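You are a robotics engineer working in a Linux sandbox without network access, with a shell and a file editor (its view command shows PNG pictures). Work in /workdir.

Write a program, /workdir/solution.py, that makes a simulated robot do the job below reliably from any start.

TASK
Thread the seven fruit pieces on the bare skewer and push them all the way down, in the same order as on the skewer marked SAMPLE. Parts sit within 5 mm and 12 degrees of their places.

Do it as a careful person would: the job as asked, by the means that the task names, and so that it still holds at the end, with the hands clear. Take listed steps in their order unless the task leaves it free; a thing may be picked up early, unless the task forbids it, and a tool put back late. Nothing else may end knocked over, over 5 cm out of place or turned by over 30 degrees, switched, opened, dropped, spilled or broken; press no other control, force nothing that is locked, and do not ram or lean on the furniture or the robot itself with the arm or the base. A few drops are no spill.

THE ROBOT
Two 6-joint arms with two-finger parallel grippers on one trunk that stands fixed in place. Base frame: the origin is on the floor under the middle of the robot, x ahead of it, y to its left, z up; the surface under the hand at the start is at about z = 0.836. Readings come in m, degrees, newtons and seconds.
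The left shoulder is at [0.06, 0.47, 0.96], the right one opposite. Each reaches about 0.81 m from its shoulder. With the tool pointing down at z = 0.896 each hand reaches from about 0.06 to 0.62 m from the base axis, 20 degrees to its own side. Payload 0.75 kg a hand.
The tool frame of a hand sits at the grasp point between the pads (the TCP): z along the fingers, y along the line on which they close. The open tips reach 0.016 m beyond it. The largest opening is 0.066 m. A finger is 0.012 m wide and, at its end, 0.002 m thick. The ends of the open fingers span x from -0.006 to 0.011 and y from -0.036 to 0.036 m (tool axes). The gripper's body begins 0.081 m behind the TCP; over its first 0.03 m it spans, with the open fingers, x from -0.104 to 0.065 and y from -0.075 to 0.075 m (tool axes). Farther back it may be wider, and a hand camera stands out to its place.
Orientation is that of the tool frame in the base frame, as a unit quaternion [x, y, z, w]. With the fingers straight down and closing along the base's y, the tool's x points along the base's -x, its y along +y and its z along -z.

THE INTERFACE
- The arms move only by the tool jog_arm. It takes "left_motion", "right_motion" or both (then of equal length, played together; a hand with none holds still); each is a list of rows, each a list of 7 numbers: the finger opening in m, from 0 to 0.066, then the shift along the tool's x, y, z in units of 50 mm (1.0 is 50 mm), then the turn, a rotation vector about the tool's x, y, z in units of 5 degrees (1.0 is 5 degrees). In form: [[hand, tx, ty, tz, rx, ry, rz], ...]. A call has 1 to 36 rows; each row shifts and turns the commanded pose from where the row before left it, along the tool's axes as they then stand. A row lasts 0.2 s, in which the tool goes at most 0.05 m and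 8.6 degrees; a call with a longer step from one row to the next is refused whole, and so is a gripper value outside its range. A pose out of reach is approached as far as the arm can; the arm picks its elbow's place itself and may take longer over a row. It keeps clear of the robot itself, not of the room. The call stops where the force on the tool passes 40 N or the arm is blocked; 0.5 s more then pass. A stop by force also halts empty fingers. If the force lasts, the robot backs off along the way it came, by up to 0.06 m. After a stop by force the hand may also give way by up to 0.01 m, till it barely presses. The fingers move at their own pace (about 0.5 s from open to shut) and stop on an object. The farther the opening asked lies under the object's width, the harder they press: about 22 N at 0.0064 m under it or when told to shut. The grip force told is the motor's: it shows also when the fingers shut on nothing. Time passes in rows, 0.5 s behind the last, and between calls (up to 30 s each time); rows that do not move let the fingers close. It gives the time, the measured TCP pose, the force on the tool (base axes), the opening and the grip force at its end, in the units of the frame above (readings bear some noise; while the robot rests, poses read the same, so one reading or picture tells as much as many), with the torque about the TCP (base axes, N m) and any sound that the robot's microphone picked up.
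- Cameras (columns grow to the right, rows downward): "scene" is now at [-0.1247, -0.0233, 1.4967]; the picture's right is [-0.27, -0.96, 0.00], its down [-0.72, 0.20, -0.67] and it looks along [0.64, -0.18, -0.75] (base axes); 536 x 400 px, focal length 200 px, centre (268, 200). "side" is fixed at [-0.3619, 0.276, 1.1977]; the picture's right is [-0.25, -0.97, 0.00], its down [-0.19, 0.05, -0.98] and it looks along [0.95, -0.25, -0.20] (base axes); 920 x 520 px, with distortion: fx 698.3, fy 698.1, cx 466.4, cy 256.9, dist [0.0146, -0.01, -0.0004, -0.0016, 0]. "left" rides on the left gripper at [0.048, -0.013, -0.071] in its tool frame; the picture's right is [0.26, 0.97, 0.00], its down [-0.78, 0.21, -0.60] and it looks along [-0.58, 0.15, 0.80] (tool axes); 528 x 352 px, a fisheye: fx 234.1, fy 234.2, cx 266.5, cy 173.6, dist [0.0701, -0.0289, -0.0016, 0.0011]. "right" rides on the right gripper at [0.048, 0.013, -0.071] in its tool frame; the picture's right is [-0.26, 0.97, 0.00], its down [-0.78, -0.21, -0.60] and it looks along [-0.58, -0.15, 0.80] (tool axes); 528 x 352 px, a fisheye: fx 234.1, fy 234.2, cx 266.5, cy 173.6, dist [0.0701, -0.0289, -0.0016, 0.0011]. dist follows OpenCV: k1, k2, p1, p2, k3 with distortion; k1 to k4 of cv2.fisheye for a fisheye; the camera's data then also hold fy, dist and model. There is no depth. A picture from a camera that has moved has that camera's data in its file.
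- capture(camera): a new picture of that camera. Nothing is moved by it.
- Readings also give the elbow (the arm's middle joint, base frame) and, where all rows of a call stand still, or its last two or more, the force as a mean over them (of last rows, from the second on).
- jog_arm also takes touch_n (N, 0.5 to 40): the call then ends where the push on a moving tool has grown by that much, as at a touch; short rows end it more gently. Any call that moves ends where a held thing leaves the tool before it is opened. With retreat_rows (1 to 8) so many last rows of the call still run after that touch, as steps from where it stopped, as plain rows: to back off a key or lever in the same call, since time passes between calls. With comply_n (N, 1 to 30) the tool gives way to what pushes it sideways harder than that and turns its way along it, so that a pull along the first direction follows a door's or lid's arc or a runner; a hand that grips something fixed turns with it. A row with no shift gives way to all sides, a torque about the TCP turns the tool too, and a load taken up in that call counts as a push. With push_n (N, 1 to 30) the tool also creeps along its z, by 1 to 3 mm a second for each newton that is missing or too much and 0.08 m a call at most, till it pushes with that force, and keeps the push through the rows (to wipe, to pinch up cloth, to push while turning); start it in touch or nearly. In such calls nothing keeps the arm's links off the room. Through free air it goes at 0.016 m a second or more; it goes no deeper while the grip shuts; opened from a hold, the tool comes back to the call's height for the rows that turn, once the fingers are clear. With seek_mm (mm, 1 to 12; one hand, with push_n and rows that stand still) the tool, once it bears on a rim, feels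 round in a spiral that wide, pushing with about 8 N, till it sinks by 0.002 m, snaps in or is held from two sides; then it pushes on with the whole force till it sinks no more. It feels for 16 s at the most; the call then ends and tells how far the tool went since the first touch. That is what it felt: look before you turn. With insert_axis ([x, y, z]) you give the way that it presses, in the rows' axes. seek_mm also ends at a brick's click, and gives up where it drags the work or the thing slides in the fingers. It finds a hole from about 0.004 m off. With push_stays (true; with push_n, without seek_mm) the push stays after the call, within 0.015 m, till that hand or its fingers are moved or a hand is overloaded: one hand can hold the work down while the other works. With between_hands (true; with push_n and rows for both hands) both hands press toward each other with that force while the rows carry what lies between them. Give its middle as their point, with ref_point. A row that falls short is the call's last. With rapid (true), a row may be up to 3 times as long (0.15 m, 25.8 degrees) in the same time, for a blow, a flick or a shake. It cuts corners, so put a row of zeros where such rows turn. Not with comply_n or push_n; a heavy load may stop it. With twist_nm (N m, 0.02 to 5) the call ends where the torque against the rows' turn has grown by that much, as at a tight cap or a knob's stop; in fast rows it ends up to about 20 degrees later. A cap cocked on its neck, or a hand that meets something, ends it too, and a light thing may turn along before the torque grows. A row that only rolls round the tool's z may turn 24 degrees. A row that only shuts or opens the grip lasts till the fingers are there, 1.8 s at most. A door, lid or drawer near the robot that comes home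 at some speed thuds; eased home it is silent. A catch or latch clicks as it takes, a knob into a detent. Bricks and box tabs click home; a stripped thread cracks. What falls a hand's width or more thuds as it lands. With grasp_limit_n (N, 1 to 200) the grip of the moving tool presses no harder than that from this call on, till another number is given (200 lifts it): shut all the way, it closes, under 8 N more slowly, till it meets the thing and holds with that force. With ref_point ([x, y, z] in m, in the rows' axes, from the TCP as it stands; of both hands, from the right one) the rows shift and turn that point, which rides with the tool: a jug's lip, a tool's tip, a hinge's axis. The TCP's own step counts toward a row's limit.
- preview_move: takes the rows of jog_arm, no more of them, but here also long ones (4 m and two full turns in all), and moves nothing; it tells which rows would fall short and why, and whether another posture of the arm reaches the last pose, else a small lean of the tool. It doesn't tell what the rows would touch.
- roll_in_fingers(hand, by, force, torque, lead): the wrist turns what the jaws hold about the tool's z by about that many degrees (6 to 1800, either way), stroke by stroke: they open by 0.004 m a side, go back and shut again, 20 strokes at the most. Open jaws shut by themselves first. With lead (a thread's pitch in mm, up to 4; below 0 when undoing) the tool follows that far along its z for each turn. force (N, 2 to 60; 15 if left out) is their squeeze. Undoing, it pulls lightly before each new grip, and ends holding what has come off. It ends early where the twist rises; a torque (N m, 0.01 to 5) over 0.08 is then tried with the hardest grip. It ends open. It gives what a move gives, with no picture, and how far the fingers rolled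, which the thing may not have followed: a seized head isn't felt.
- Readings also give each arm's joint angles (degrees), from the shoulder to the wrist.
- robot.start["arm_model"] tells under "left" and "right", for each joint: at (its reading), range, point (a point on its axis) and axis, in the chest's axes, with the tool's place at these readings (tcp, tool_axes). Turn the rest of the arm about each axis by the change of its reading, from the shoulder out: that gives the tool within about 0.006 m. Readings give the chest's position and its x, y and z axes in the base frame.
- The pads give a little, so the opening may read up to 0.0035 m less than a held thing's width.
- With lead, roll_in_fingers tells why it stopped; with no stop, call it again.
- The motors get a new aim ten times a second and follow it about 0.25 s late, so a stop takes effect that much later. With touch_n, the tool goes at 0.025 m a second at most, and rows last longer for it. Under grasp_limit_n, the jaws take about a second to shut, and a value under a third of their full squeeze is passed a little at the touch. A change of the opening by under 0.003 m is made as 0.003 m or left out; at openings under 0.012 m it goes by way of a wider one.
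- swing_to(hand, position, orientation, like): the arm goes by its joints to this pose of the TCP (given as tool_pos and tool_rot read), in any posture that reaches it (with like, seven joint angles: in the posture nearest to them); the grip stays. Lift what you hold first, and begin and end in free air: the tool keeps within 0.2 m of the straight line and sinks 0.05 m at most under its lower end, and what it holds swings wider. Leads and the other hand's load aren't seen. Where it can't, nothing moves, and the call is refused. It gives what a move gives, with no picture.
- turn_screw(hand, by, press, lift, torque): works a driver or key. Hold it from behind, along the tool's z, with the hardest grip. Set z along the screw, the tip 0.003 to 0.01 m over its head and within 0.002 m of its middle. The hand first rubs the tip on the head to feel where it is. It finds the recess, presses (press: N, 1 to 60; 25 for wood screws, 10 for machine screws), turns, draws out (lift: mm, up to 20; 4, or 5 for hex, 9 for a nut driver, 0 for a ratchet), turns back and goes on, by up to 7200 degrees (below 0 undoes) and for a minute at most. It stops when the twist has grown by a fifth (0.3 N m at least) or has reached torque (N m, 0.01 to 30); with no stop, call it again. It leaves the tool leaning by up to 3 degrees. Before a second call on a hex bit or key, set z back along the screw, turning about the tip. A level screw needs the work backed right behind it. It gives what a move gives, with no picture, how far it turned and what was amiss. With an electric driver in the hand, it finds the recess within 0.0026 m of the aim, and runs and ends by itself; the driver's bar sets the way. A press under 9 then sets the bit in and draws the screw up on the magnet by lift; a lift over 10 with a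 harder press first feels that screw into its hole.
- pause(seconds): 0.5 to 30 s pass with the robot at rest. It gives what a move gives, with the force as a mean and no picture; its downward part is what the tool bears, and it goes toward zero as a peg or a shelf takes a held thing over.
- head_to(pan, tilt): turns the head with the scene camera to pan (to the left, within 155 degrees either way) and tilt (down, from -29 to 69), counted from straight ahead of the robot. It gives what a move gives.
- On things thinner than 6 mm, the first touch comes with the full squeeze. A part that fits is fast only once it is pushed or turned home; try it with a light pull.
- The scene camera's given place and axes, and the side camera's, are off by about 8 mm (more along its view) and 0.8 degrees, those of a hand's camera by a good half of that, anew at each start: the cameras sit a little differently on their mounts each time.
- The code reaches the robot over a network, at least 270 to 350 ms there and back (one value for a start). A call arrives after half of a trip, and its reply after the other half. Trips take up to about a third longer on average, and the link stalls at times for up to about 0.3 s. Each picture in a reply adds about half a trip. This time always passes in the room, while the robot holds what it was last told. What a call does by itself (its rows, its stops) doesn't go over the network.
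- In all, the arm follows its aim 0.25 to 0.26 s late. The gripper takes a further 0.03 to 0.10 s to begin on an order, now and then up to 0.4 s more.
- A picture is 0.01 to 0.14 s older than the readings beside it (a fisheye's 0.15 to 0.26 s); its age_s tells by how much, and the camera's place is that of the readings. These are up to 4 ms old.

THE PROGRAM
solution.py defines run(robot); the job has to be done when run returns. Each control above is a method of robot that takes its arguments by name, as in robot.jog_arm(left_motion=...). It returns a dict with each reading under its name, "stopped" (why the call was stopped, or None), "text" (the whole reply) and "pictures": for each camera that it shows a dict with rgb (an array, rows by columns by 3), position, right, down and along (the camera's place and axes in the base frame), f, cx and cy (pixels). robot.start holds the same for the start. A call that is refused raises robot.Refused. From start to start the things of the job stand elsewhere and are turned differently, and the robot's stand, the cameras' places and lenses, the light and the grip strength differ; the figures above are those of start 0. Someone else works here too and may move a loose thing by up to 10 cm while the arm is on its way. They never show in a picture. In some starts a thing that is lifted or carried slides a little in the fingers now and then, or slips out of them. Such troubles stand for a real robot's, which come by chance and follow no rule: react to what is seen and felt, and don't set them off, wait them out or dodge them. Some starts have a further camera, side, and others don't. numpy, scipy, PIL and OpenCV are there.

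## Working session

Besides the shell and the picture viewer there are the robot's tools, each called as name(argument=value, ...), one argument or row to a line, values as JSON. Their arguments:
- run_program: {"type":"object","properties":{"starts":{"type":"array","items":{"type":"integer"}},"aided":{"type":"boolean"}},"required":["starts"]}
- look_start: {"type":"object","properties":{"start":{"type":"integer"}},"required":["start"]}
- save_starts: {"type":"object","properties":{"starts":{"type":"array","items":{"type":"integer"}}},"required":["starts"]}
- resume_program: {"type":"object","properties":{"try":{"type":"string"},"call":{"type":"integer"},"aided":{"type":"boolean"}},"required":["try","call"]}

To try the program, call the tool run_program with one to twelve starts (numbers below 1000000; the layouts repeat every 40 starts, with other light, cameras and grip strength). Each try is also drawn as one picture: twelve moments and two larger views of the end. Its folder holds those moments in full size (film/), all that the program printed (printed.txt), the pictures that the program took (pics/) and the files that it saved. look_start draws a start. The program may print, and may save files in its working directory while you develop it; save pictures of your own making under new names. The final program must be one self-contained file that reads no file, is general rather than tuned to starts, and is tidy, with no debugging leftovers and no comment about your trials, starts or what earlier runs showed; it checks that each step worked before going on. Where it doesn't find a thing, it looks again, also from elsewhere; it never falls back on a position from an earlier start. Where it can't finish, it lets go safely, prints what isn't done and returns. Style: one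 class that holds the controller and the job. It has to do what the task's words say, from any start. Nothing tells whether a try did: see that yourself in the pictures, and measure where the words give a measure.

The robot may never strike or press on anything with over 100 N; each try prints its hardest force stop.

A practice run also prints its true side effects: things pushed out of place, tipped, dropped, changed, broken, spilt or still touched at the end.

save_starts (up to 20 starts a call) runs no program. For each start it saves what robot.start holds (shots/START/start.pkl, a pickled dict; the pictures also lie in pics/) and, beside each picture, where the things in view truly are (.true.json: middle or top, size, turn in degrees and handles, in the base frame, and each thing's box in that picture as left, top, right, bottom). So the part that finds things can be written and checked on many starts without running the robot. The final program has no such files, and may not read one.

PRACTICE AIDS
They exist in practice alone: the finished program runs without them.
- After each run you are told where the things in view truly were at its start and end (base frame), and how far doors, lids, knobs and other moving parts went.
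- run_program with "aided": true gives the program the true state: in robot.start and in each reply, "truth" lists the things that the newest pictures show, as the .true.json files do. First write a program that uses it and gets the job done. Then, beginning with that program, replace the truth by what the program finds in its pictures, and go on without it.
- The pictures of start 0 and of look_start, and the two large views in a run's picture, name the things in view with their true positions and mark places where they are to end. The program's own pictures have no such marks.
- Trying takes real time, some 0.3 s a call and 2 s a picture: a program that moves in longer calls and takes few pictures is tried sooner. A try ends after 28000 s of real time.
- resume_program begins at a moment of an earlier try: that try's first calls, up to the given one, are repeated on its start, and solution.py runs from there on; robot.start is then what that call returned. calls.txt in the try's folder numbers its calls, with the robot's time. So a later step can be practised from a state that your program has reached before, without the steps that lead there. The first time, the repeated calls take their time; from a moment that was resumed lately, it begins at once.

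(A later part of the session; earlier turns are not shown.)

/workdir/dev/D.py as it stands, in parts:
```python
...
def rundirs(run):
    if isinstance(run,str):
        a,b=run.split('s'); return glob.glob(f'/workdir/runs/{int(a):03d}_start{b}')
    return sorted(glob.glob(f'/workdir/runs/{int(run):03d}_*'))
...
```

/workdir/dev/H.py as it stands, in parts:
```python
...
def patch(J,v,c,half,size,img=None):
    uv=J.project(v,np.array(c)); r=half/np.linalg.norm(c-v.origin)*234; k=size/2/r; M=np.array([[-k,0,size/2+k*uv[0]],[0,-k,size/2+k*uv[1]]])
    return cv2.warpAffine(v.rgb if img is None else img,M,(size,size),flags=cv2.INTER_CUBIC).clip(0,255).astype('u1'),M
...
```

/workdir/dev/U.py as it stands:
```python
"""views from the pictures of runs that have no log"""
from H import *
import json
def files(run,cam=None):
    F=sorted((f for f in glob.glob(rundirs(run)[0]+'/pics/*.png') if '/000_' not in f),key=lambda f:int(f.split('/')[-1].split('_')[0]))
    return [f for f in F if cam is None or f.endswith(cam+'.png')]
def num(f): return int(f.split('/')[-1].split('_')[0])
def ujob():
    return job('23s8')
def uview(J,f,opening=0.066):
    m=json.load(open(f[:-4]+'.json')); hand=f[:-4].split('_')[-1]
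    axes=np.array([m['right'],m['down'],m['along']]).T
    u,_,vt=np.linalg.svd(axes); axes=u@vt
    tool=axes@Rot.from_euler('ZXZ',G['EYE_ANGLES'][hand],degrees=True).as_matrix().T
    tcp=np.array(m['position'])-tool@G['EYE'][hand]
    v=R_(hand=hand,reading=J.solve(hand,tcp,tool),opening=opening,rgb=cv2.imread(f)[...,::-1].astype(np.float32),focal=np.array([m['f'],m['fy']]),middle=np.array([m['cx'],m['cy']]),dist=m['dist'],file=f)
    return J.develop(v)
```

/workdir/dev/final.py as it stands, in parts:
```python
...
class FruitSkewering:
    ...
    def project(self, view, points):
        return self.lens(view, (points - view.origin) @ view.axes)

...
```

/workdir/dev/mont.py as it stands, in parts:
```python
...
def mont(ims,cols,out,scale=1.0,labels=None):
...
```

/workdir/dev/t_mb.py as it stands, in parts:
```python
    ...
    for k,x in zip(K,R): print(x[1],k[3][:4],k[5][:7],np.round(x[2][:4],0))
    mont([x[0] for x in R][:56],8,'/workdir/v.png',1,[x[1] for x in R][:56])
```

run_program(
  starts=[2024,2025,2026,2027,2028,2029,2030,2031],
)

```text
start 2024: the program ran to its end; ended at 884 s after 455 calls; force stops 0; side effects: none; picture: runs/037_start2024/film.png
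truly, at the start (base frame, m): pineapple half with the bare skewer middle [0.44, -0.13, 0.955], turned -90.0 degrees; pineapple wedge middle [0.345, 0.0, 0.858], turned -72.0 degrees; watermelon cube middle [0.329, -0.096, 0.85], turned 90.0 degrees; banana slice middle [0.428, 0.114, 0.858], turned 34.0 degrees; pineapple wedge middle [0.547, 0.095, 0.85], turned -130.0 degrees; honeydew cube middle [0.417, 0.194, 0.852], turned 37.0 degrees; watermelon cube middle [0.343, 0.19, 0.853], turned -33.0 degrees; pineapple wedge middle [0.326, 0.121, 0.854], turned 170.0 degrees; small white fruit board middle [0.43, 0.075, 0.844], turned -90.0 degrees; sample fruit skewer middle [0.455, -0.33, 0.955], turned -90.0 degrees; ice lolly mould middle [0.617, 0.155, 0.888], turned -90.0 degrees; ice lolly mould middle [0.617, 0.215, 0.888], turned -90.0 degrees; measuring jug middle [0.645, -0.115, 0.913], turned -110.0 degrees; ice lolly mould middle [0.617, 0.275, 0.888], turned -90.0 degrees; lolly stick middle [0.625, 0.072, 0.844], turned -90.0 degrees; lolly stick middle [0.623, 0.042, 0.844], turned -91.0 degrees
truly, at the end (base frame, m): pineapple half with the bare skewer middle [0.44, -0.13, 0.955], turned -90.0 degrees; pineapple wedge middle [0.441, -0.13, 1.029], turned -39.0 degrees; watermelon cube middle [0.44, -0.13, 0.934], turned -143.0 degrees; banana slice middle [0.44, -0.129, 0.953], turned 19.0 degrees; pineapple wedge middle [0.441, -0.13, 0.915], turned -46.0 degrees; honeydew cube middle [0.44, -0.13, 0.991], turned -51.0 degrees; watermelon cube middle [0.44, -0.13, 1.01], turned -37.0 degrees; pineapple wedge middle [0.439, -0.129, 0.972], turned 145.0 degrees; sample fruit skewer middle [0.455, -0.33, 0.955], turned -90.0 degrees; small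 white fruit board middle [0.431, 0.077, 0.844], turned -91.0 degrees; kitchen scale tare button middle [0.574, -0.365, 0.859], slid to -0.0 (shut 0.0, open 0.002); ice lolly mould middle [0.617, 0.275, 0.888], turned -90.0 degrees; ice lolly mould middle [0.617, 0.215, 0.888], turned -90.0 degrees
truly, parts that move: kitchen scale tare button slides from 0 (shut) to 2 (open) mm: -0 at the start, -0 to -0 on the way, -0 at the end; dial turns from 0 (shut) to 355 (open) degrees: 0 at the start, 0 to 0 on the way, 0 at the end
All seven pieces are on the skewer and pushed down.

start 2025: the program ran to its end; ended at 955 s after 478 calls; force stops 0; side effects: none; picture: runs/037_start2025/film.png
truly, at the start (base frame, m): pineapple half with the bare skewer middle [0.49, -0.08, 0.955], turned -90.0 degrees; pineapple wedge middle [0.592, 0.23, 0.85], turned -164.0 degrees; watermelon cube middle [0.484, 0.112, 0.858], turned -33.0 degrees; banana slice middle [0.424, 0.041, 0.858], turned -11.0 degrees; pineapple wedge middle [0.402, 0.206, 0.858], turned 170.0 degrees; honeydew cube middle [0.541, 0.052, 0.858], turned -145.0 degrees; watermelon cube middle [0.365, -0.013, 0.848], turned -18.0 degrees; pineapple wedge middle [0.587, 0.078, 0.851], turned 94.0 degrees; small white fruit board middle [0.48, 0.125, 0.844], turned -90.0 degrees; sample fruit skewer middle [0.48, -0.286, 0.955], turned -92.0 degrees; ice lolly mould middle [0.667, 0.205, 0.888], turned -90.0 degrees; ice lolly mould middle [0.667, 0.265, 0.888], turned -90.0 degrees
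truly, at the end (base frame, m): pineapple half with the bare skewer middle [0.541, -0.097, 0.955], turned -90.0 degrees; pineapple wedge middle [0.54, -0.096, 0.915], turned 144.0 degrees; watermelon cube middle [0.541, -0.097, 0.934], turned -49.0 degrees; banana slice middle [0.541, -0.097, 0.953], turned -20.0 degrees; pineapple wedge middle [0.541, -0.098, 0.972], turned -65.0 degrees; honeydew cube middle [0.541, -0.097, 0.991], turned -138.0 degrees; watermelon cube middle [0.541, -0.097, 1.01], turned 140.0 degrees; pineapple wedge middle [0.54, -0.096, 1.029], turned 125.0 degrees; sample fruit skewer middle [0.48, -0.286, 0.955], turned -92.0 degrees; small white fruit board middle [0.481, 0.125, 0.844], turned -90.0 degrees
truly, parts that move: kitchen scale tare button slides from 0 (shut) to 2 (open) mm: -0 at the start, -0 to -0 on the way, -0 at the end; dial turns from 0 (shut) to 355 (open) degrees: 0 at the start, 0 to 0 on the way, 0 at the end; blender speed dial turns from 0 (shut) to 120 (open) degrees: 0 at the start, 0 to 0 on the way, 0 at the end
All seven pieces are on the skewer and pushed down.

start 2026: the program ran to its end; ended at 990 s after 501 calls; force stops 0; side effects: none; picture: runs/037_start2026/film.png
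truly, at the start (base frame, m): pineapple half with the bare skewer middle [0.44, -0.13, 0.955], turned -90.0 degrees; pineapple wedge middle [0.407, 0.227, 0.85], turned 104.0 degrees; watermelon cube middle [0.501, 0.162, 0.858], turned 117.0 degrees; banana slice middle [0.387, 0.098, 0.858], turned 145.0 degrees; pineapple wedge middle [0.323, 0.114, 0.852], turned -46.0 degrees; honeydew cube middle [0.546, 0.024, 0.852], turned 131.0 degrees; watermelon cube middle [0.302, 0.028, 0.847], turned 90.0 degrees; pineapple wedge middle [0.364, -0.033, 0.855], turned -79.0 degrees; small white fruit board middle [0.43, 0.075, 0.844], turned -90.0 degrees; sample fruit skewer middle [0.452, -0.333, 0.955], turned -91.0 degrees; ice lolly mould middle [0.617, 0.155, 0.888], turned -90.0 degrees; measuring jug middle [0.645, -0.115, 0.913], turned -110.0 degrees; ice lolly mould middle [0.617, 0.215, 0.888], turned -90.0 degrees; ice lolly mould middle [0.617, 0.275, 0.888], turned -90.0 degrees; lolly stick middle [0.624, -0.002, 0.844], turned -89.0 degrees; lolly stick middle [0.625, 0.072, 0.844], turned -90.0 degrees
truly, at the end (base frame, m): pineapple half with the bare skewer middle [0.44, -0.13, 0.955], turned -90.0 degrees; pineapple wedge middle [0.441, -0.13, 0.972], turned -35.0 degrees; watermelon cube middle [0.44, -0.13, 0.934], turned -37.0 degrees; banana slice middle [0.441, -0.13, 0.953], turned 129.0 degrees; pineapple wedge middle [0.441, -0.131, 1.029], turned -47.0 degrees; honeydew cube middle [0.44, -0.13, 0.991], turned 144.0 degrees; watermelon cube middle [0.44, -0.13, 1.01], turned -135.0 degrees; pineapple wedge middle [0.441, -0.13, 0.915], turned -46.0 degrees; sample fruit skewer middle [0.452, -0.333, 0.955], turned -91.0 degrees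; small white fruit board middle [0.43, 0.076, 0.844], turned -90.0 degrees; kitchen scale tare button middle [0.574, -0.365, 0.859], slid to -0.0 (shut 0.0, open 0.002); ice lolly mould middle [0.617, 0.275, 0.888], turned -90.0 degrees; ice lolly mould middle [0.617, 0.215, 0.888], turned -90.0 degrees; dial middle [0.62, -0.49, 0.888], turned to 0.0 degrees (shut 0.0, open 355.0)
truly, parts that move: kitchen scale tare button slides from 0 (shut) to 2 (open) mm: -0 at the start, -0 to -0 on the way, -0 at the end; dial turns from 0 (shut) to 355 (open) degrees: 0 at the start, 0 to 0 on the way, 0 at the end
All seven pieces are on the skewer and pushed down.

start 2027: the program ran to its end; ended at 958 s after 465 calls; force stops 0; side effects: none; picture: runs/037_start2027/film.png
truly, at the start (base frame, m): pineapple half with the bare skewer middle [0.44, -0.13, 0.955], turned -90.0 degrees; pineapple wedge middle [0.345, -0.033, 0.855], turned -133.0 degrees; watermelon cube middle [0.512, 0.205, 0.85], turned 0.0 degrees; banana slice middle [0.356, 0.087, 0.858], turned -22.0 degrees; pineapple wedge middle [0.498, 0.028, 0.858], turned 69.0 degrees; honeydew cube middle [0.462, 0.209, 0.85], turned 18.0 degrees; watermelon cube middle [0.322, 0.163, 0.852], turned -61.0 degrees; pineapple wedge middle [0.513, 0.149, 0.858], turned -67.0 degrees; small white fruit board middle [0.43, 0.075, 0.844], turned -90.0 degrees; sample fruit skewer middle [0.416, -0.329, 0.955], turned -91.0 degrees; measuring jug middle [0.645, -0.115, 0.913], turned -110.0 degrees; ice lolly mould middle [0.617, 0.155, 0.888], turned -90.0 degrees; ice lolly mould middle [0.617, 0.215, 0.888], turned -90.0 degrees; lolly stick middle [0.624, -0.002, 0.844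], turned -89.0 degrees; lolly stick middle [0.627, 0.013, 0.844], turned -91.0 degrees; lolly stick middle [0.624, 0.028, 0.844], turned -89.0 degrees
truly, at the end (base frame, m): pineapple half with the bare skewer middle [0.44, -0.13, 0.955], turned -90.0 degrees; pineapple wedge middle [0.441, -0.13, 1.029], turned -42.0 degrees; watermelon cube middle [0.44, -0.13, 1.01], turned -44.0 degrees; banana slice middle [0.44, -0.13, 0.953], turned -26.0 degrees; pineapple wedge middle [0.439, -0.129, 0.915], turned 138.0 degrees; honeydew cube middle [0.44, -0.13, 0.991], turned 144.0 degrees; watermelon cube middle [0.44, -0.13, 0.934], turned -52.0 degrees; pineapple wedge middle [0.441, -0.13, 0.972], turned -36.0 degrees; sample fruit skewer middle [0.416, -0.329, 0.955], turned -91.0 degrees; small white fruit board middle [0.43, 0.075, 0.844], turned -90.0 degrees; kitchen scale tare button middle [0.574, -0.365, 0.859], slid to -0.0 (shut 0.0, open 0.002); ice lolly mould middle [0.617, 0.275, 0.888], turned -90.0 degrees; dial middle [0.62, -0.49, 0.888], turned to 0.0 degrees (shut 0.0, open 355.0)
truly, parts that move: kitchen scale tare button slides from 0 (shut) to 2 (open) mm: -0 at the start, -0 to -0 on the way, -0 at the end; dial turns from 0 (shut) to 355 (open) degrees: 0 at the start, 0 to 0 on the way, 0 at the end
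All seven pieces are on the skewer and pushed down.

start 2028: the program ran to its end; ended at 960 s after 470 calls; force stops 0; side effects: none; picture: runs/037_start2028/film.png
truly, at the start (base frame, m): pineapple half with the bare skewer middle [0.49, -0.13, 0.955], turned -90.0 degrees; pineapple wedge middle [0.555, 0.212, 0.85], turned -168.0 degrees; watermelon cube middle [0.49, 0.19, 0.853], turned 105.0 degrees; banana slice middle [0.555, 0.035, 0.858], turned 36.0 degrees; pineapple wedge middle [0.388, 0.184, 0.854], turned 35.0 degrees; honeydew cube middle [0.362, -0.045, 0.85], turned 26.0 degrees; watermelon cube middle [0.508, 0.086, 0.858], turned 66.0 degrees; pineapple wedge middle [0.568, 0.142, 0.858], turned 153.0 degrees; small white fruit board middle [0.48, 0.075, 0.844], turned -90.0 degrees; sample fruit skewer middle [0.484, -0.333, 0.955], turned -88.0 degrees; ice lolly mould middle [0.667, 0.155, 0.888], turned -90.0 degrees; ice lolly mould middle [0.667, 0.215, 0.888], turned -90.0 degrees; ice lolly mould middle [0.667, 0.275, 0.888], turned -90.0 degrees; lolly mould stand middle [0.69, 0.215, 0.863], turned -90.0 degrees; lolly stick middle [0.675, 0.072, 0.844], turned -90.0 degrees; ice lolly mould middle [0.713, 0.155, 0.888], turned -90.0 degrees
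truly, at the end (base frame, m): pineapple half with the bare skewer middle [0.49, -0.13, 0.955], turned -90.0 degrees; pineapple wedge middle [0.491, -0.131, 0.972], turned -37.0 degrees; watermelon cube middle [0.49, -0.13, 1.011], turned -52.0 degrees; banana slice middle [0.491, -0.13, 0.953], turned 22.0 degrees; pineapple wedge middle [0.491, -0.131, 1.03], turned -37.0 degrees; honeydew cube middle [0.49, -0.13, 0.991], turned 24.0 degrees; watermelon cube middle [0.49, -0.13, 0.934], turned 37.0 degrees; pineapple wedge middle [0.489, -0.129, 0.915], turned 137.0 degrees; sample fruit skewer middle [0.484, -0.333, 0.955], turned -88.0 degrees; small white fruit board middle [0.48, 0.075, 0.844], turned -90.0 degrees
truly, parts that move: kitchen scale tare button slides from 0 (shut) to 2 (open) mm: -0 at the start, -0 to -0 on the way, -0 at the end; dial turns from 0 (shut) to 355 (open) degrees: 0 at the start, 0 to 0 on the way, 0 at the end
All seven pieces are on the skewer and pushed down.

start 2029: the program ran to its end; ended at 1245 s after 593 calls; force stops 0; side effects: none; picture: runs/037_start2029/film.png
truly, at the start (base frame, m): pineapple half with the bare skewer middle [0.47, -0.129, 0.955], turned -90.0 degrees; pineapple wedge middle [0.571, -0.016, 0.858], turned -10.0 degrees; watermelon cube middle [0.523, 0.157, 0.858], turned 164.0 degrees; banana slice middle [0.42, 0.05, 0.858], turned 127.0 degrees; pineapple wedge middle [0.588, 0.041, 0.854], turned 164.0 degrees; honeydew cube middle [0.376, -0.049, 0.85], turned 73.0 degrees; watermelon cube middle [0.389, 0.154, 0.858], turned 162.0 degrees; pineapple wedge middle [0.478, 0.216, 0.85], turned -27.0 degrees; small white fruit board middle [0.48,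 0.075, 0.844], turned -90.0 degrees; sample fruit skewer middle [0.469, -0.286, 0.955], turned -91.0 degrees; ice lolly mould middle [0.667, 0.155, 0.888], turned -90.0 degrees
truly, at the end (base frame, m): pineapple half with the bare skewer middle [0.47, -0.129, 0.955], turned -90.0 degrees; pineapple wedge middle [0.471, -0.13, 1.03], turned -59.0 degrees; watermelon cube middle [0.47, -0.129, 0.935], turned 126.0 degrees; banana slice middle [0.47, -0.129, 0.954], turned 108.0 degrees; pineapple wedge middle [0.469, -0.129, 0.973], turned 144.0 degrees; honeydew cube middle [0.47, -0.129, 0.992], turned -158.0 degrees; watermelon cube middle [0.47, -0.129, 1.011], turned 147.0 degrees; pineapple wedge middle [0.471, -0.13, 0.916], turned -47.0 degrees; sample fruit skewer middle [0.469, -0.286, 0.955], turned -91.0 degrees; small white fruit board middle [0.479, 0.075, 0.844], turned -90.0 degrees
truly, parts that move: kitchen scale tare button slides from 0 (shut) to 2 (open) mm: -0 at the start, -0 to -0 on the way, -0 at the end; dial turns from 0 (shut) to 355 (open) degrees: 0 at the start, 0 to 0 on the way, 0 at the end; blender speed dial turns from 0 (shut) to 120 (open) degrees: 0 at the start, 0 to 0 on the way, 0 at the end
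Setback: no banana where one was seen.
Setback: no banana where one was seen.
Setback: no banana where one was seen.
Setback: no banana where one was seen.
Setback: no banana where one was seen.
Setback: no banana where one was seen.
Setback: no banana where one was seen.
Setback: no banana where one was seen.
Setback: no banana where one was seen.
Setback: no banana where one was seen.
Setback: no banana where one was seen.
Setback: no banana where one was seen.
Setback: no banana where one was seen.
Setback: no banana where one was seen.
Setback: no clear way for the right arm.
Setback: no banana where one was seen.
Setback: the tip missed the hole.
Setback: no clear way for the right arm.
Setback: no honeydew where one was seen.
All seven pieces are on the skewer and pushed down.

start 2030: the program ran to its end; ended at 852 s after 421 calls; force stops 0; side effects: none; picture: runs/037_start2030/film.png
truly, at the start (base frame, m): pineapple half with the bare skewer middle [0.44, -0.18, 0.955], turned -90.0 degrees; pineapple wedge middle [0.338, 0.003, 0.858], turned -177.0 degrees; watermelon cube middle [0.453, 0.12, 0.858], turned -153.0 degrees; banana slice middle [0.333, 0.155, 0.85], turned -151.0 degrees; pineapple wedge middle [0.533, 0.142, 0.85], turned -151.0 degrees; honeydew cube middle [0.471, 0.175, 0.85], turned 82.0 degrees; watermelon cube middle [0.53, -0.071, 0.854], turned -10.0 degrees; pineapple wedge middle [0.311, -0.051, 0.85], turned 154.0 degrees; small white fruit board middle [0.43, 0.025, 0.844], turned -90.0 degrees; sample fruit skewer middle [0.461, -0.379, 0.955], turned -92.0 degrees; measuring jug middle [0.645, -0.165, 0.913], turned -110.0 degrees; lolly stick middle [0.624, -0.052, 0.844], turned -89.0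 degrees; lolly stick middle [0.627, -0.037, 0.844], turned -91.0 degrees; lolly stick middle [0.624, -0.023, 0.844], turned -89.0 degrees; ice lolly mould middle [0.617, 0.105, 0.888], turned -90.0 degrees; small dish middle [0.625, -0.015, 0.845], turned -90.0 degrees
truly, at the end (base frame, m): pineapple half with the bare skewer middle [0.44, -0.18, 0.955], turned -90.0 degrees; pineapple wedge middle [0.439, -0.18, 1.029], turned 117.0 degrees; watermelon cube middle [0.44, -0.18, 1.01], turned -155.0 degrees; banana slice middle [0.44, -0.18, 0.953], turned 158.0 degrees; pineapple wedge middle [0.44, -0.181, 0.915], turned -52.0 degrees; honeydew cube middle [0.44, -0.18, 0.991], turned -144.0 degrees; watermelon cube middle [0.44, -0.18, 0.934], turned 21.0 degrees; pineapple wedge middle [0.439, -0.18, 0.972], turned 139.0 degrees; sample fruit skewer middle [0.461, -0.379, 0.955], turned -92.0 degrees; kitchen scale tare button middle [0.574, -0.415, 0.859], slid to -0.0 (shut 0.0, open 0.002); pineapple chunk middle [0.612, 0.387, 0.859], turned -42.0 degrees; ice lolly mould middle [0.617, 0.225, 0.888], turned -90.0 degrees; small white fruit board middle [0.429, 0.025, 0.844], turned -90.0 degrees
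truly, parts that move: kitchen scale tare button slides from 0 (shut) to 2 (open) mm: -0 at the start, -0 to -0 on the way, -0 at the end; dial turns from 0 (shut) to 355 (open) degrees: 0 at the start, 0 to 0 on the way, 0 at the end; blender speed dial turns from 0 (shut) to 120 (open) degrees: 0 at the start, 0 to 0 on the way, 0 at the end
All seven pieces are on the skewer and pushed down.

start 2031: the program ran to its end; ended at 856 s after 416 calls; force stops 0; side effects: none; picture: runs/037_start2031/film.png
truly, at the start (base frame, m): pineapple half with the bare skewer middle [0.355, -0.245, 0.955], turned -59.0 degrees; pineapple wedge middle [0.416, -0.1, 0.858], turned -176.0 degrees; watermelon cube middle [0.306, -0.062, 0.85], turned -104.0 degrees; banana slice middle [0.511, -0.088, 0.858], turned 155.0 degrees; pineapple wedge middle [0.451, 0.119, 0.85], turned 7.0 degrees; honeydew cube middle [0.466, -0.015, 0.858], turned 15.0 degrees; watermelon cube middle [0.358, 0.109, 0.85], turned 36.0 degrees; pineapple wedge middle [0.472, 0.048, 0.858], turned -20.0 degrees; small white fruit board middle [0.43, -0.025, 0.844], turned -90.0 degrees; sample fruit skewer middle [0.465, -0.432, 0.955], turned -93.0 degrees; measuring jug middle [0.645, -0.215, 0.913], turned -110.0 degrees; lolly stick middle [0.624, -0.102, 0.844], turned -89.0 degrees; ice lolly mould middle [0.617, 0.115, 0.888], turned -90.0 degrees; ice lolly mould middle [0.617, 0.055, 0.888], turned -90.0 degrees; lolly stick middle [0.627, -0.087, 0.844], turned -91.0 degrees; lolly stick middle [0.624, -0.072, 0.844], turned -89.0 degrees
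truly, at the end (base frame, m): pineapple half with the bare skewer middle [0.355, -0.245, 0.955], turned -58.0 degrees; pineapple wedge middle [0.356, -0.246, 0.915], turned -52.0 degrees; watermelon cube middle [0.355, -0.245, 0.934], turned -64.0 degrees; banana slice middle [0.355, -0.245, 0.953], turned 164.0 degrees; pineapple wedge middle [0.356, -0.246, 0.972], turned -49.0 degrees; honeydew cube middle [0.355, -0.245, 0.991], turned 31.0 degrees; watermelon cube middle [0.355, -0.245, 1.01], turned 54.0 degrees; pineapple wedge middle [0.356, -0.246, 1.029], turned -50.0 degrees; sample fruit skewer middle [0.465, -0.432, 0.955], turned -93.0 degrees; kitchen scale tare button middle [0.574, -0.465, 0.859], slid to -0.0 (shut 0.0, open 0.002); pineapple chunk middle [0.612, 0.337, 0.859], turned -42.0 degrees
truly, parts that move: kitchen scale tare button slides from 0 (shut) to 2 (open) mm: -0 at the start, -0 to -0 on the way, -0 at the end; dial turns from 0 (shut) to 355 (open) degrees: 0 at the start, 0 to 0 on the way, 0 at the end; blender speed dial turns from 0 (shut) to 120 (open) degrees: 0 at the start, 0 to 0 on the way, 0 at the end
Setback: the banana is not seen in the fingers.
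All seven pieces are on the skewer and pushed down.
```

```bash
cd /workdir/dev; python3 - <<'E'
from U import *
r='37s2029'; F=files(r); print(len(F))
C=open(rundirs(r)[0]+'/calls.txt').read().splitlines()
J=ujob(); c=np.array([.42,.05,.858]); out=[]
for k,f in enumerate(F):
    if 40<=k<=110:
        v=uview(J,f); d=np.linalg.norm(v.origin-c); p=J.project(v,c)
        if v.tcp[2]<1.06 and 20<p[0]<508 and 15<p[1]<337 and d<.3: out.append((num(f),v,d))
print([(n,v.hand[0],round(d,2)) for n,v,d in out])
mont([patch(J,v,c,.06,180)[0] for n,v,d in out][:32],8,'/workdir/v.png',1,[f'{n}{v.hand[0]} {d:.2f}' for n,v,d in out][:32])
E
```

```text
208
[(142, 'l', np.float64(0.2)), (224, 'r', np.float64(0.21)), (227, 'r', np.float64(0.24)), (229, 'r', np.float64(0.26)), (331, 'r', np.float64(0.3)), (334, 'l', np.float64(0.24))]
```

View /workdir/v.png

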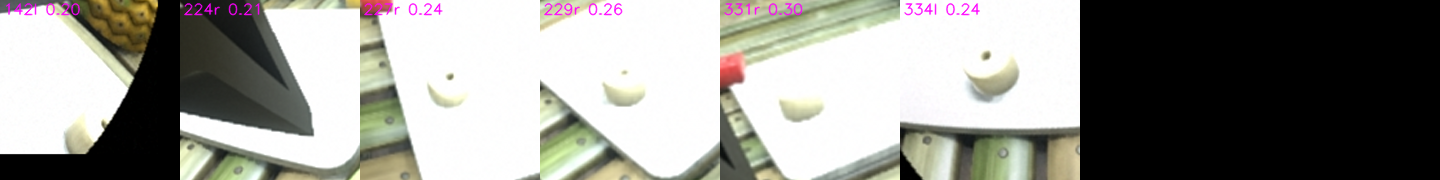

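```bash
cd /workdir && md5sum solution.py dev/final.py && wc -l solution.py && ls -d */ | head -50 && grep -n "open(\|np.load\|pickle\|imwrite\|truth" solution.py | head
```

```text
cbdc71c1c26b5080611b24c12e11f935  solution.py
cbdc71c1c26b5080611b24c12e11f935  dev/final.py
1603 solution.py
__pycache__/
dev/
pics/
runs/
shots/
start0/
```

run_program(
  starts=[2032,2033,2034,2035,2036,2037,2038,2039],
)

```text
start 2032: the program ran to its end; ended at 1176 s after 573 calls; force stops 0; side effects: none; picture: runs/038_start2032/film.png
truly, at the start (base frame, m): pineapple half with the bare skewer middle [0.461, -0.081, 0.955], turned -88.0 degrees; pineapple wedge middle [0.542, 0.126, 0.847], turned 88.0 degrees; watermelon cube middle [0.386, 0.233, 0.855], turned -21.0 degrees; banana slice middle [0.42, 0.044, 0.858], turned -69.0 degrees; pineapple wedge middle [0.53, 0.019, 0.851], turned -175.0 degrees; honeydew cube middle [0.38, 0.125, 0.858], turned 9.0 degrees; watermelon cube middle [0.372, 0.281, 0.85], turned 18.0 degrees; pineapple wedge middle [0.535, 0.244, 0.85], turned -132.0 degrees; small white fruit board middle [0.43, 0.125, 0.844], turned -90.0 degrees; sample fruit skewer middle [0.443, -0.282, 0.955], turned -91.0 degrees; ice lolly mould middle [0.617, 0.265, 0.888], turned -90.0 degrees; ice lolly mould middle [0.617, 0.205, 0.888], turned -90.0 degrees; ice lolly mould middle [0.617, 0.325, 0.888], turned -90.0 degrees; lolly mould stand middle [0.64, 0.265, 0.863], turned -90.0 degrees; ice lolly mould middle [0.663, 0.265, 0.888], turned -90.0 degrees; ice lolly mould middle [0.663, 0.205, 0.888], turned -90.0 degrees
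truly, at the end (base frame, m): pineapple half with the bare skewer middle [0.461, -0.081, 0.955], turned -88.0 degrees; pineapple wedge middle [0.46, -0.081, 0.972], turned 145.0 degrees; watermelon cube middle [0.461, -0.081, 1.01], turned -137.0 degrees; banana slice middle [0.461, -0.081, 0.953], turned -38.0 degrees; pineapple wedge middle [0.461, -0.082, 1.029], turned -47.0 degrees; honeydew cube middle [0.461, -0.081, 0.991], turned -36.0 degrees; watermelon cube middle [0.461, -0.081, 0.934], turned -53.0 degrees; pineapple wedge middle [0.462, -0.082, 0.915], turned -42.0 degrees; sample fruit skewer middle [0.443, -0.282, 0.955], turned -91.0 degrees; small white fruit board middle [0.432, 0.13, 0.844], turned -88.0 degrees; kitchen scale tare button middle [0.574, -0.315, 0.859], slid to -0.0 (shut 0.0, open 0.002); ice lolly mould middle [0.617, 0.325, 0.888], turned -90.0 degrees; ice lolly mould middle [0.617, 0.265, 0.888], turned -90.0 degrees; dial middle [0.62, -0.44, 0.888], turned to 0.0 degrees (shut 0.0, open 355.0)
truly, parts that move: kitchen scale tare button slides from 0 (shut) to 2 (open) mm: -0 at the start, -0 to -0 on the way, -0 at the end; dial turns from 0 (shut) to 355 (open) degrees: 0 at the start, 0 to 0 on the way, 0 at the end; blender speed dial turns from 0 (shut) to 120 (open) degrees: 0 at the start, 0 to 0 on the way, 0 at the end
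Setback: stopped in row 6 (left hand): the held thing left the tool; the commanded pose is now the measured one.
All seven pieces are on the skewer and pushed down.

start 2033: the program ran to its end; ended at 980 s after 481 calls; force stops 0; side effects: none; picture: runs/038_start2033/film.png
truly, at the start (base frame, m): pineapple half with the bare skewer middle [0.457, -0.176, 0.955], turned 17.0 degrees; pineapple wedge middle [0.362, 0.225, 0.85], turned 114.0 degrees; watermelon cube middle [0.318, 0.074, 0.846], turned -90.0 degrees; banana slice middle [0.458, 0.065, 0.858], turned 74.0 degrees; pineapple wedge middle [0.546, 0.023, 0.853], turned 118.0 degrees; honeydew cube middle [0.38, 0.022, 0.858], turned 92.0 degrees; watermelon cube middle [0.45, 0.192, 0.852], turned -122.0 degrees; pineapple wedge middle [0.434, -0.033, 0.855], turned 99.0 degrees; small white fruit board middle [0.43, 0.075, 0.844], turned -90.0 degrees; sample fruit skewer middle [0.455, -0.33, 0.955], turned -90.0 degrees; ice lolly mould middle [0.617, 0.155, 0.888], turned -90.0 degrees; ice lolly mould middle [0.617, 0.215, 0.888], turned -90.0 degrees; ice lolly mould middle [0.617, 0.275, 0.888], turned -90.0 degrees; lolly mould stand middle [0.64, 0.215, 0.863], turned -90.0 degrees; ice lolly mould middle [0.663, 0.155, 0.888], turned -90.0 degrees; lolly stick middle [0.625, 0.072, 0.844], turned -90.0 degrees
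truly, at the end (base frame, m): pineapple half with the bare skewer middle [0.457, -0.176, 0.955], turned 17.0 degrees; pineapple wedge middle [0.457, -0.177, 1.029], turned -58.0 degrees; watermelon cube middle [0.457, -0.176, 1.01], turned -136.0 degrees; banana slice middle [0.457, -0.175, 0.952], turned 57.0 degrees; pineapple wedge middle [0.457, -0.175, 0.914], turned 108.0 degrees; honeydew cube middle [0.457, -0.176, 0.991], turned 115.0 degrees; watermelon cube middle [0.457, -0.176, 0.933], turned -129.0 degrees; pineapple wedge middle [0.456, -0.175, 0.972], turned 115.0 degrees; sample fruit skewer middle [0.455, -0.33, 0.955], turned -90.0 degrees; small white fruit board middle [0.431, 0.076, 0.844], turned -91.0 degrees; kitchen scale tare button middle [0.574, -0.365, 0.859], slid to -0.0 (shut 0.0, open 0.002); ice lolly mould middle [0.617, 0.275, 0.888], turned -90.0 degrees; dial middle [0.62, -0.49, 0.888], turned to 0.0 degrees (shut 0.0, open 355.0); ice lolly mould middle [0.617, 0.215, 0.888], turned -90.0 degrees
truly, parts that move: kitchen scale tare button slides from 0 (shut) to 2 (open) mm: -0 at the start, -0 to -0 on the way, -0 at the end; dial turns from 0 (shut) to 355 (open) degrees: 0 at the start, 0 to 0 on the way, 0 at the end; blender speed dial turns from 0 (shut) to 120 (open) degrees: 0 at the start, 0 to 0 on the way, 0 at the end
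All seven pieces are on the skewer and pushed down.

start 2034: the program ran to its end; ended at 786 s after 409 calls; force stops 0; side effects: none; picture: runs/038_start2034/film.png
truly, at the start (base frame, m): pineapple half with the bare skewer middle [0.426, -0.161, 0.955], turned -90.0 degrees; pineapple wedge middle [0.394, 0.189, 0.85], turned 162.0 degrees; watermelon cube middle [0.351, 0.089, 0.858], turned 67.0 degrees; banana slice middle [0.489, 0.105, 0.858], turned 7.0 degrees; pineapple wedge middle [0.497, 0.179, 0.856], turned 144.0 degrees; honeydew cube middle [0.446, -0.016, 0.858], turned -142.0 degrees; watermelon cube middle [0.325, -0.076, 0.846], turned 90.0 degrees; pineapple wedge middle [0.424, 0.099, 0.858], turned -5.0 degrees; small white fruit board middle [0.43, 0.075, 0.844], turned -90.0 degrees; sample fruit skewer middle [0.455, -0.33, 0.955], turned -90.0 degrees; ice lolly mould middle [0.617, 0.155, 0.888], turned -90.0 degrees; ice lolly mould middle [0.617, 0.215, 0.888], turned -90.0 degrees; measuring jug middle [0.645, -0.115, 0.913], turned -110.0 degrees; lolly stick middle [0.625, 0.072, 0.844], turned -90.0 degrees; lolly stick middle [0.623, 0.042, 0.844], turned -91.0 degrees; lolly stick middle [0.627, 0.057, 0.844], turned -89.0 degrees
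truly, at the end (base frame, m): pineapple half with the bare skewer middle [0.426, -0.161, 0.955], turned -90.0 degrees; pineapple wedge middle [0.425, -0.161, 1.029], turned 127.0 degrees; watermelon cube middle [0.426, -0.161, 0.934], turned 40.0 degrees; banana slice middle [0.426, -0.161, 0.953], turned -23.0 degrees; pineapple wedge middle [0.425, -0.161, 0.972], turned 141.0 degrees; honeydew cube middle [0.426, -0.161, 0.991], turned -137.0 degrees; watermelon cube middle [0.426, -0.161, 1.01], turned 27.0 degrees; pineapple wedge middle [0.427, -0.162, 0.915], turned -50.0 degrees; sample fruit skewer middle [0.455, -0.33, 0.955], turned -90.0 degrees; small white fruit board middle [0.43, 0.074, 0.844], turned -90.0 degrees; kitchen scale tare button middle [0.574, -0.365, 0.859], slid to -0.0 (shut 0.0, open 0.002); ice lolly mould middle [0.617, 0.275, 0.888], turned -90.0 degrees; dial middle [0.62, -0.49, 0.888], turned to 0.0 degrees (shut 0.0, open 355.0)
truly, parts that move: kitchen scale tare button slides from 0 (shut) to 2 (open) mm: -0 at the start, -0 to -0 on the way, -0 at the end; dial turns from 0 (shut) to 355 (open) degrees: 0 at the start, 0 to 0 on the way, 0 at the end; blender speed dial turns from 0 (shut) to 120 (open) degrees: 0 at the start, 0 to 0 on the way, 0 at the end
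All seven pieces are on the skewer and pushed down.

start 2035: the program ran to its end; ended at 895 s after 442 calls; force stops 0; side effects: none; picture: runs/038_start2035/film.png
truly, at the start (base frame, m): pineapple half with the bare skewer middle [0.44, -0.13, 0.955], turned -90.0 degrees; pineapple wedge middle [0.382, 0.007, 0.858], turned 12.0 degrees; watermelon cube middle [0.368, 0.215, 0.85], turned 53.0 degrees; banana slice middle [0.5, 0.141, 0.858], turned -69.0 degrees; pineapple wedge middle [0.531, 0.228, 0.85], turned -95.0 degrees; honeydew cube middle [0.417, 0.074, 0.858], turned 162.0 degrees; watermelon cube middle [0.316, 0.039, 0.85], turned -61.0 degrees; pineapple wedge middle [0.506, -0.029, 0.856], turned -35.0 degrees; small white fruit board middle [0.43, 0.075, 0.844], turned -90.0 degrees; ice lolly mould middle [0.617, 0.155, 0.888], turned -90.0 degrees; ice lolly mould middle [0.617, 0.215, 0.888], turned -90.0 degrees; sample fruit skewer middle [0.452, -0.333, 0.955], turned -88.0 degrees; ice lolly mould middle [0.617, 0.275, 0.888], turned -90.0 degrees; lolly mould stand middle [0.64, 0.215, 0.863], turned -90.0 degrees; ice lolly mould middle [0.663, 0.155, 0.888], turned -90.0 degrees; lolly stick middle [0.625, 0.072, 0.844], turned -90.0 degrees
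truly, at the end (base frame, m): pineapple half with the bare skewer middle [0.44, -0.13, 0.955], turned -90.0 degrees; pineapple wedge middle [0.441, -0.13, 0.972], turned -35.0 degrees; watermelon cube middle [0.44, -0.13, 1.01], turned 46.0 degrees; banana slice middle [0.44, -0.13, 0.953], turned -89.0 degrees; pineapple wedge middle [0.441, -0.131, 1.029], turned -60.0 degrees; honeydew cube middle [0.44, -0.13, 0.991], turned 144.0 degrees; watermelon cube middle [0.44, -0.13, 0.934], turned -53.0 degrees; pineapple wedge middle [0.441, -0.13, 0.915], turned -38.0 degrees; sample fruit skewer middle [0.452, -0.333, 0.955], turned -88.0 degrees; small white fruit board middle [0.43, 0.075, 0.844], turned -90.0 degrees; kitchen scale tare button middle [0.574, -0.365, 0.859], slid to -0.0 (shut 0.0, open 0.002); ice lolly mould middle [0.617, 0.275, 0.888], turned -90.0 degrees; dial middle [0.62, -0.49, 0.888], turned to 0.0 degrees (shut 0.0, open 355.0); ice lolly mould middle [0.617, 0.215, 0.888], turned -90.0 degrees
truly, parts that move: kitchen scale tare button slides from 0 (shut) to 2 (open) mm: -0 at the start, -0 to -0 on the way, -0 at the end; dial turns from 0 (shut) to 355 (open) degrees: 0 at the start, 0 to 0 on the way, 0 at the end
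Setback: stopped in row 2 (right hand): the held thing left the tool; the commanded pose is now the measured one.
All seven pieces are on the skewer and pushed down.

start 2036: the program ran to its end; ended at 888 s after 434 calls; force stops 0; side effects: none; picture: runs/038_start2036/film.png
truly, at the start (base frame, m): pineapple half with the bare skewer middle [0.44, -0.18, 0.955], turned -90.0 degrees; pineapple wedge middle [0.346, -0.018, 0.858], turned -94.0 degrees; watermelon cube middle [0.471, 0.038, 0.858], turned -67.0 degrees; banana slice middle [0.327, -0.142, 0.85], turned 34.0 degrees; pineapple wedge middle [0.443, 0.15, 0.85], turned 89.0 degrees; honeydew cube middle [0.377, 0.134, 0.854], turned 180.0 degrees; watermelon cube middle [0.417, 0.049, 0.858], turned -179.0 degrees; pineapple wedge middle [0.529, -0.008, 0.857], turned -62.0 degrees; small white fruit board middle [0.43, 0.025, 0.844], turned -90.0 degrees; sample fruit skewer middle [0.445, -0.38, 0.955], turned -89.0 degrees; ice lolly mould middle [0.617, 0.105, 0.888], turned -90.0 degrees; ice lolly mould middle [0.617, 0.165, 0.888], turned -90.0 degrees; ice lolly mould middle [0.617, 0.225, 0.888], turned -90.0 degrees; measuring jug middle [0.645, -0.165, 0.913], turned -110.0 degrees; lolly stick middle [0.625, 0.022, 0.844], turned -90.0 degrees; lolly stick middle [0.627, 0.007, 0.844], turned -89.0 degrees
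truly, at the end (base frame, m): pineapple half with the bare skewer middle [0.44, -0.18, 0.955], turned -90.0 degrees; pineapple wedge middle [0.439, -0.179, 1.029], turned 131.0 degrees; watermelon cube middle [0.44, -0.18, 1.01], turned -49.0 degrees; banana slice middle [0.44, -0.18, 0.953], turned 175.0 degrees; pineapple wedge middle [0.441, -0.181, 0.972], turned -36.0 degrees; honeydew cube middle [0.44, -0.18, 0.991], turned 144.0 degrees; watermelon cube middle [0.44, -0.18, 0.934], turned -144.0 degrees; pineapple wedge middle [0.441, -0.181, 0.915], turned -50.0 degrees; sample fruit skewer middle [0.445, -0.38, 0.955], turned -89.0 degrees; kitchen scale tare button middle [0.574, -0.415, 0.859], slid to -0.0 (shut 0.0, open 0.002); ice lolly mould middle [0.617, 0.225, 0.888], turned -90.0 degrees; small white fruit board middle [0.43, 0.025, 0.844], turned -90.0 degrees; pineapple chunk middle [0.622, 0.416, 0.861], turned -86.0 degrees; pineapple chunk middle [0.617, 0.441, 0.862], turned 3.0 degrees
truly, parts that move: kitchen scale tare button slides from 0 (shut) to 2 (open) mm: -0 at the start, -0 to -0 on the way, -0 at the end; dial turns from 0 (shut) to 355 (open) degrees: 0 at the start, 0 to 0 on the way, 0 at the end; blender speed dial turns from 0 (shut) to 120 (open) degrees: 0 at the start, 0 to 0 on the way, 0 at the end
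Setback: no watermelon where one was seen.
All seven pieces are on the skewer and pushed down.

start 2037: the program ran to its end; ended at 808 s after 402 calls; force stops 0; side effects: none; picture: runs/038_start2037/film.png
truly, at the start (base frame, m): pineapple half with the bare skewer middle [0.44, -0.23, 0.955], turned -90.0 degrees; pineapple wedge middle [0.328, 0.086, 0.85], turned 28.0 degrees; watermelon cube middle [0.429, 0.118, 0.85], turned -54.0 degrees; banana slice middle [0.425, 0.032, 0.858], turned -123.0 degrees; pineapple wedge middle [0.319, -0.195, 0.85], turned 115.0 degrees; honeydew cube middle [0.325, -0.133, 0.849], turned -9.0 degrees; watermelon cube middle [0.345, -0.032, 0.858], turned 79.0 degrees; pineapple wedge middle [0.348, 0.017, 0.858], turned -178.0 degrees; sample fruit skewer middle [0.453, -0.431, 0.955], turned -94.0 degrees; small white fruit board middle [0.43, -0.025, 0.844], turned -90.0 degrees; kitchen scale tare button middle [0.574, -0.465, 0.859], slid to -0.0 (shut 0.0, open 0.002); measuring jug middle [0.645, -0.215, 0.913], turned -110.0 degrees; kitchen scale middle [0.66, -0.41, 0.849], turned -90.0 degrees; ice lolly mould middle [0.617, 0.055, 0.888], turned -90.0 degrees; dial middle [0.62, -0.59, 0.888], turned to 0.0 degrees (shut 0.0, open 355.0); ice lolly mould middle [0.617, 0.115, 0.888], turned -90.0 degrees
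truly, at the end (base frame, m): pineapple half with the bare skewer middle [0.44, -0.23, 0.955], turned -90.0 degrees; pineapple wedge middle [0.44, -0.231, 1.029], turned -64.0 degrees; watermelon cube middle [0.44, -0.23, 1.01], turned -67.0 degrees; banana slice middle [0.44, -0.23, 0.953], turned -141.0 degrees; pineapple wedge middle [0.441, -0.231, 0.972], turned -37.0 degrees; honeydew cube middle [0.44, -0.23, 0.991], turned 144.0 degrees; watermelon cube middle [0.44, -0.23, 0.934], turned 124.0 degrees; pineapple wedge middle [0.439, -0.229, 0.915], turned 129.0 degrees; sample fruit skewer middle [0.453, -0.431, 0.955], turned -94.0 degrees; kitchen scale tare button middle [0.574, -0.465, 0.859], slid to -0.0 (shut 0.0, open 0.002)
truly, parts that move: kitchen scale tare button slides from 0 (shut) to 2 (open) mm: -0 at the start, -0 to -0 on the way, -0 at the end; dial turns from 0 (shut) to 355 (open) degrees: 0 at the start, 0 to 0 on the way, 0 at the end; blender speed dial turns from 0 (shut) to 120 (open) degrees: 0 at the start, 0 to 0 on the way, 0 at the end
Setback: no banana where one was seen.
Setback: no banana where one was seen.
All seven pieces are on the skewer and pushed down.

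start 2038: the program ran to its end; ended at 860 s after 444 calls; force stops 0; side effects: none; picture: runs/038_start2038/film.png
truly, at the start (base frame, m): pineapple half with the bare skewer middle [0.456, -0.168, 0.955], turned -90.0 degrees; pineapple wedge middle [0.375, 0.074, 0.858], turned 94.0 degrees; watermelon cube middle [0.366, -0.083, 0.853], turned -90.0 degrees; banana slice middle [0.339, -0.127, 0.847], turned -11.0 degrees; pineapple wedge middle [0.458, -0.03, 0.858], turned 55.0 degrees; honeydew cube middle [0.474, 0.12, 0.858], turned 144.0 degrees; watermelon cube middle [0.415, 0.135, 0.854], turned 92.0 degrees; pineapple wedge middle [0.543, 0.026, 0.847], turned 92.0 degrees; sample fruit skewer middle [0.398, -0.332, 0.955], turned -90.0 degrees; small white fruit board middle [0.43, 0.025, 0.844], turned -90.0 degrees; measuring jug middle [0.645, -0.165, 0.913], turned -110.0 degrees; ice lolly mould middle [0.617, 0.105, 0.888], turned -90.0 degrees; ice lolly mould middle [0.617, 0.165, 0.888], turned -90.0 degrees; lolly stick middle [0.624, -0.052, 0.844], turned -89.0 degrees; kitchen scale tare button middle [0.574, -0.415, 0.859], slid to -0.0 (shut 0.0, open 0.002); ice lolly mould middle [0.617, 0.225, 0.888], turned -90.0 degrees
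truly, at the end (base frame, m): pineapple half with the bare skewer middle [0.457, -0.169, 0.955], turned -90.0 degrees; pineapple wedge middle [0.456, -0.168, 1.029], turned 136.0 degrees; watermelon cube middle [0.457, -0.169, 0.934], turned 23.0 degrees; banana slice middle [0.457, -0.169, 0.953], turned -87.0 degrees; pineapple wedge middle [0.456, -0.168, 0.915], turned 134.0 degrees; honeydew cube middle [0.457, -0.169, 0.991], turned 143.0 degrees; watermelon cube middle [0.457, -0.169, 1.01], turned -41.0 degrees; pineapple wedge middle [0.456, -0.168, 0.972], turned 143.0 degrees; sample fruit skewer middle [0.398, -0.332, 0.955], turned -90.0 degrees; kitchen scale tare button middle [0.574, -0.415, 0.859], slid to -0.0 (shut 0.0, open 0.002); pineapple chunk middle [0.612, 0.387, 0.859], turned -42.0 degrees; ice lolly mould middle [0.617, 0.225, 0.888], turned -90.0 degrees
truly, parts that move: kitchen scale tare button slides from 0 (shut) to 2 (open) mm: -0 at the start, -0 to -0 on the way, -0 at the end; dial turns from 0 (shut) to 355 (open) degrees: 0 at the start, 0 to 0 on the way, 0 at the end
Setback: no watermelon where one was seen.
All seven pieces are on the skewer and pushed down.

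start 2039: the program ran to its end; ended at 970 s after 482 calls; force stops 0; side effects: none; picture: runs/038_start2039/film.png
truly, at the start (base frame, m): pineapple half with the bare skewer middle [0.436, -0.11, 0.955], turned -104.0 degrees; pineapple wedge middle [0.517, 0.221, 0.858], turned 170.0 degrees; watermelon cube middle [0.595, 0.118, 0.852], turned 42.0 degrees; banana slice middle [0.375, 0.204, 0.854], turned 100.0 degrees; pineapple wedge middle [0.391, 0.123, 0.858], turned -73.0 degrees; honeydew cube middle [0.462, 0.185, 0.858], turned 24.0 degrees; watermelon cube middle [0.397, 0.021, 0.856], turned -41.0 degrees; pineapple wedge middle [0.429, 0.255, 0.85], turned 5.0 degrees; small white fruit board middle [0.48, 0.125, 0.844], turned -90.0 degrees; sample fruit skewer middle [0.513, -0.281, 0.955], turned -84.0 degrees
truly, at the end (base frame, m): pineapple half with the bare skewer middle [0.436, -0.11, 0.955], turned -104.0 degrees; pineapple wedge middle [0.435, -0.11, 1.03], turned 136.0 degrees; watermelon cube middle [0.436, -0.11, 0.935], turned -52.0 degrees; banana slice middle [0.436, -0.11, 0.954], turned 114.0 degrees; pineapple wedge middle [0.436, -0.111, 0.916], turned -53.0 degrees; honeydew cube middle [0.436, -0.11, 0.992], turned 130.0 degrees; watermelon cube middle [0.436, -0.11, 1.011], turned -51.0 degrees; pineapple wedge middle [0.436, -0.111, 0.973], turned -51.0 degrees; sample fruit skewer middle [0.513, -0.281, 0.955], turned -84.0 degrees; small white fruit board middle [0.48, 0.124, 0.844], turned -90.0 degrees
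truly, parts that move: dial turns from 0 (shut) to 355 (open) degrees: 0 at the start, 0 to 0 on the way, 0 at the end; kitchen scale tare button slides from 0 (shut) to 2 (open) mm: -0 at the start, -0 to -0 on the way, -0 at the end; blender speed dial turns from 0 (shut) to 120 (open) degrees: 0 at the start, 0 to 0 on the way, 0 at the end
All seven pieces are on the skewer and pushed down.
```

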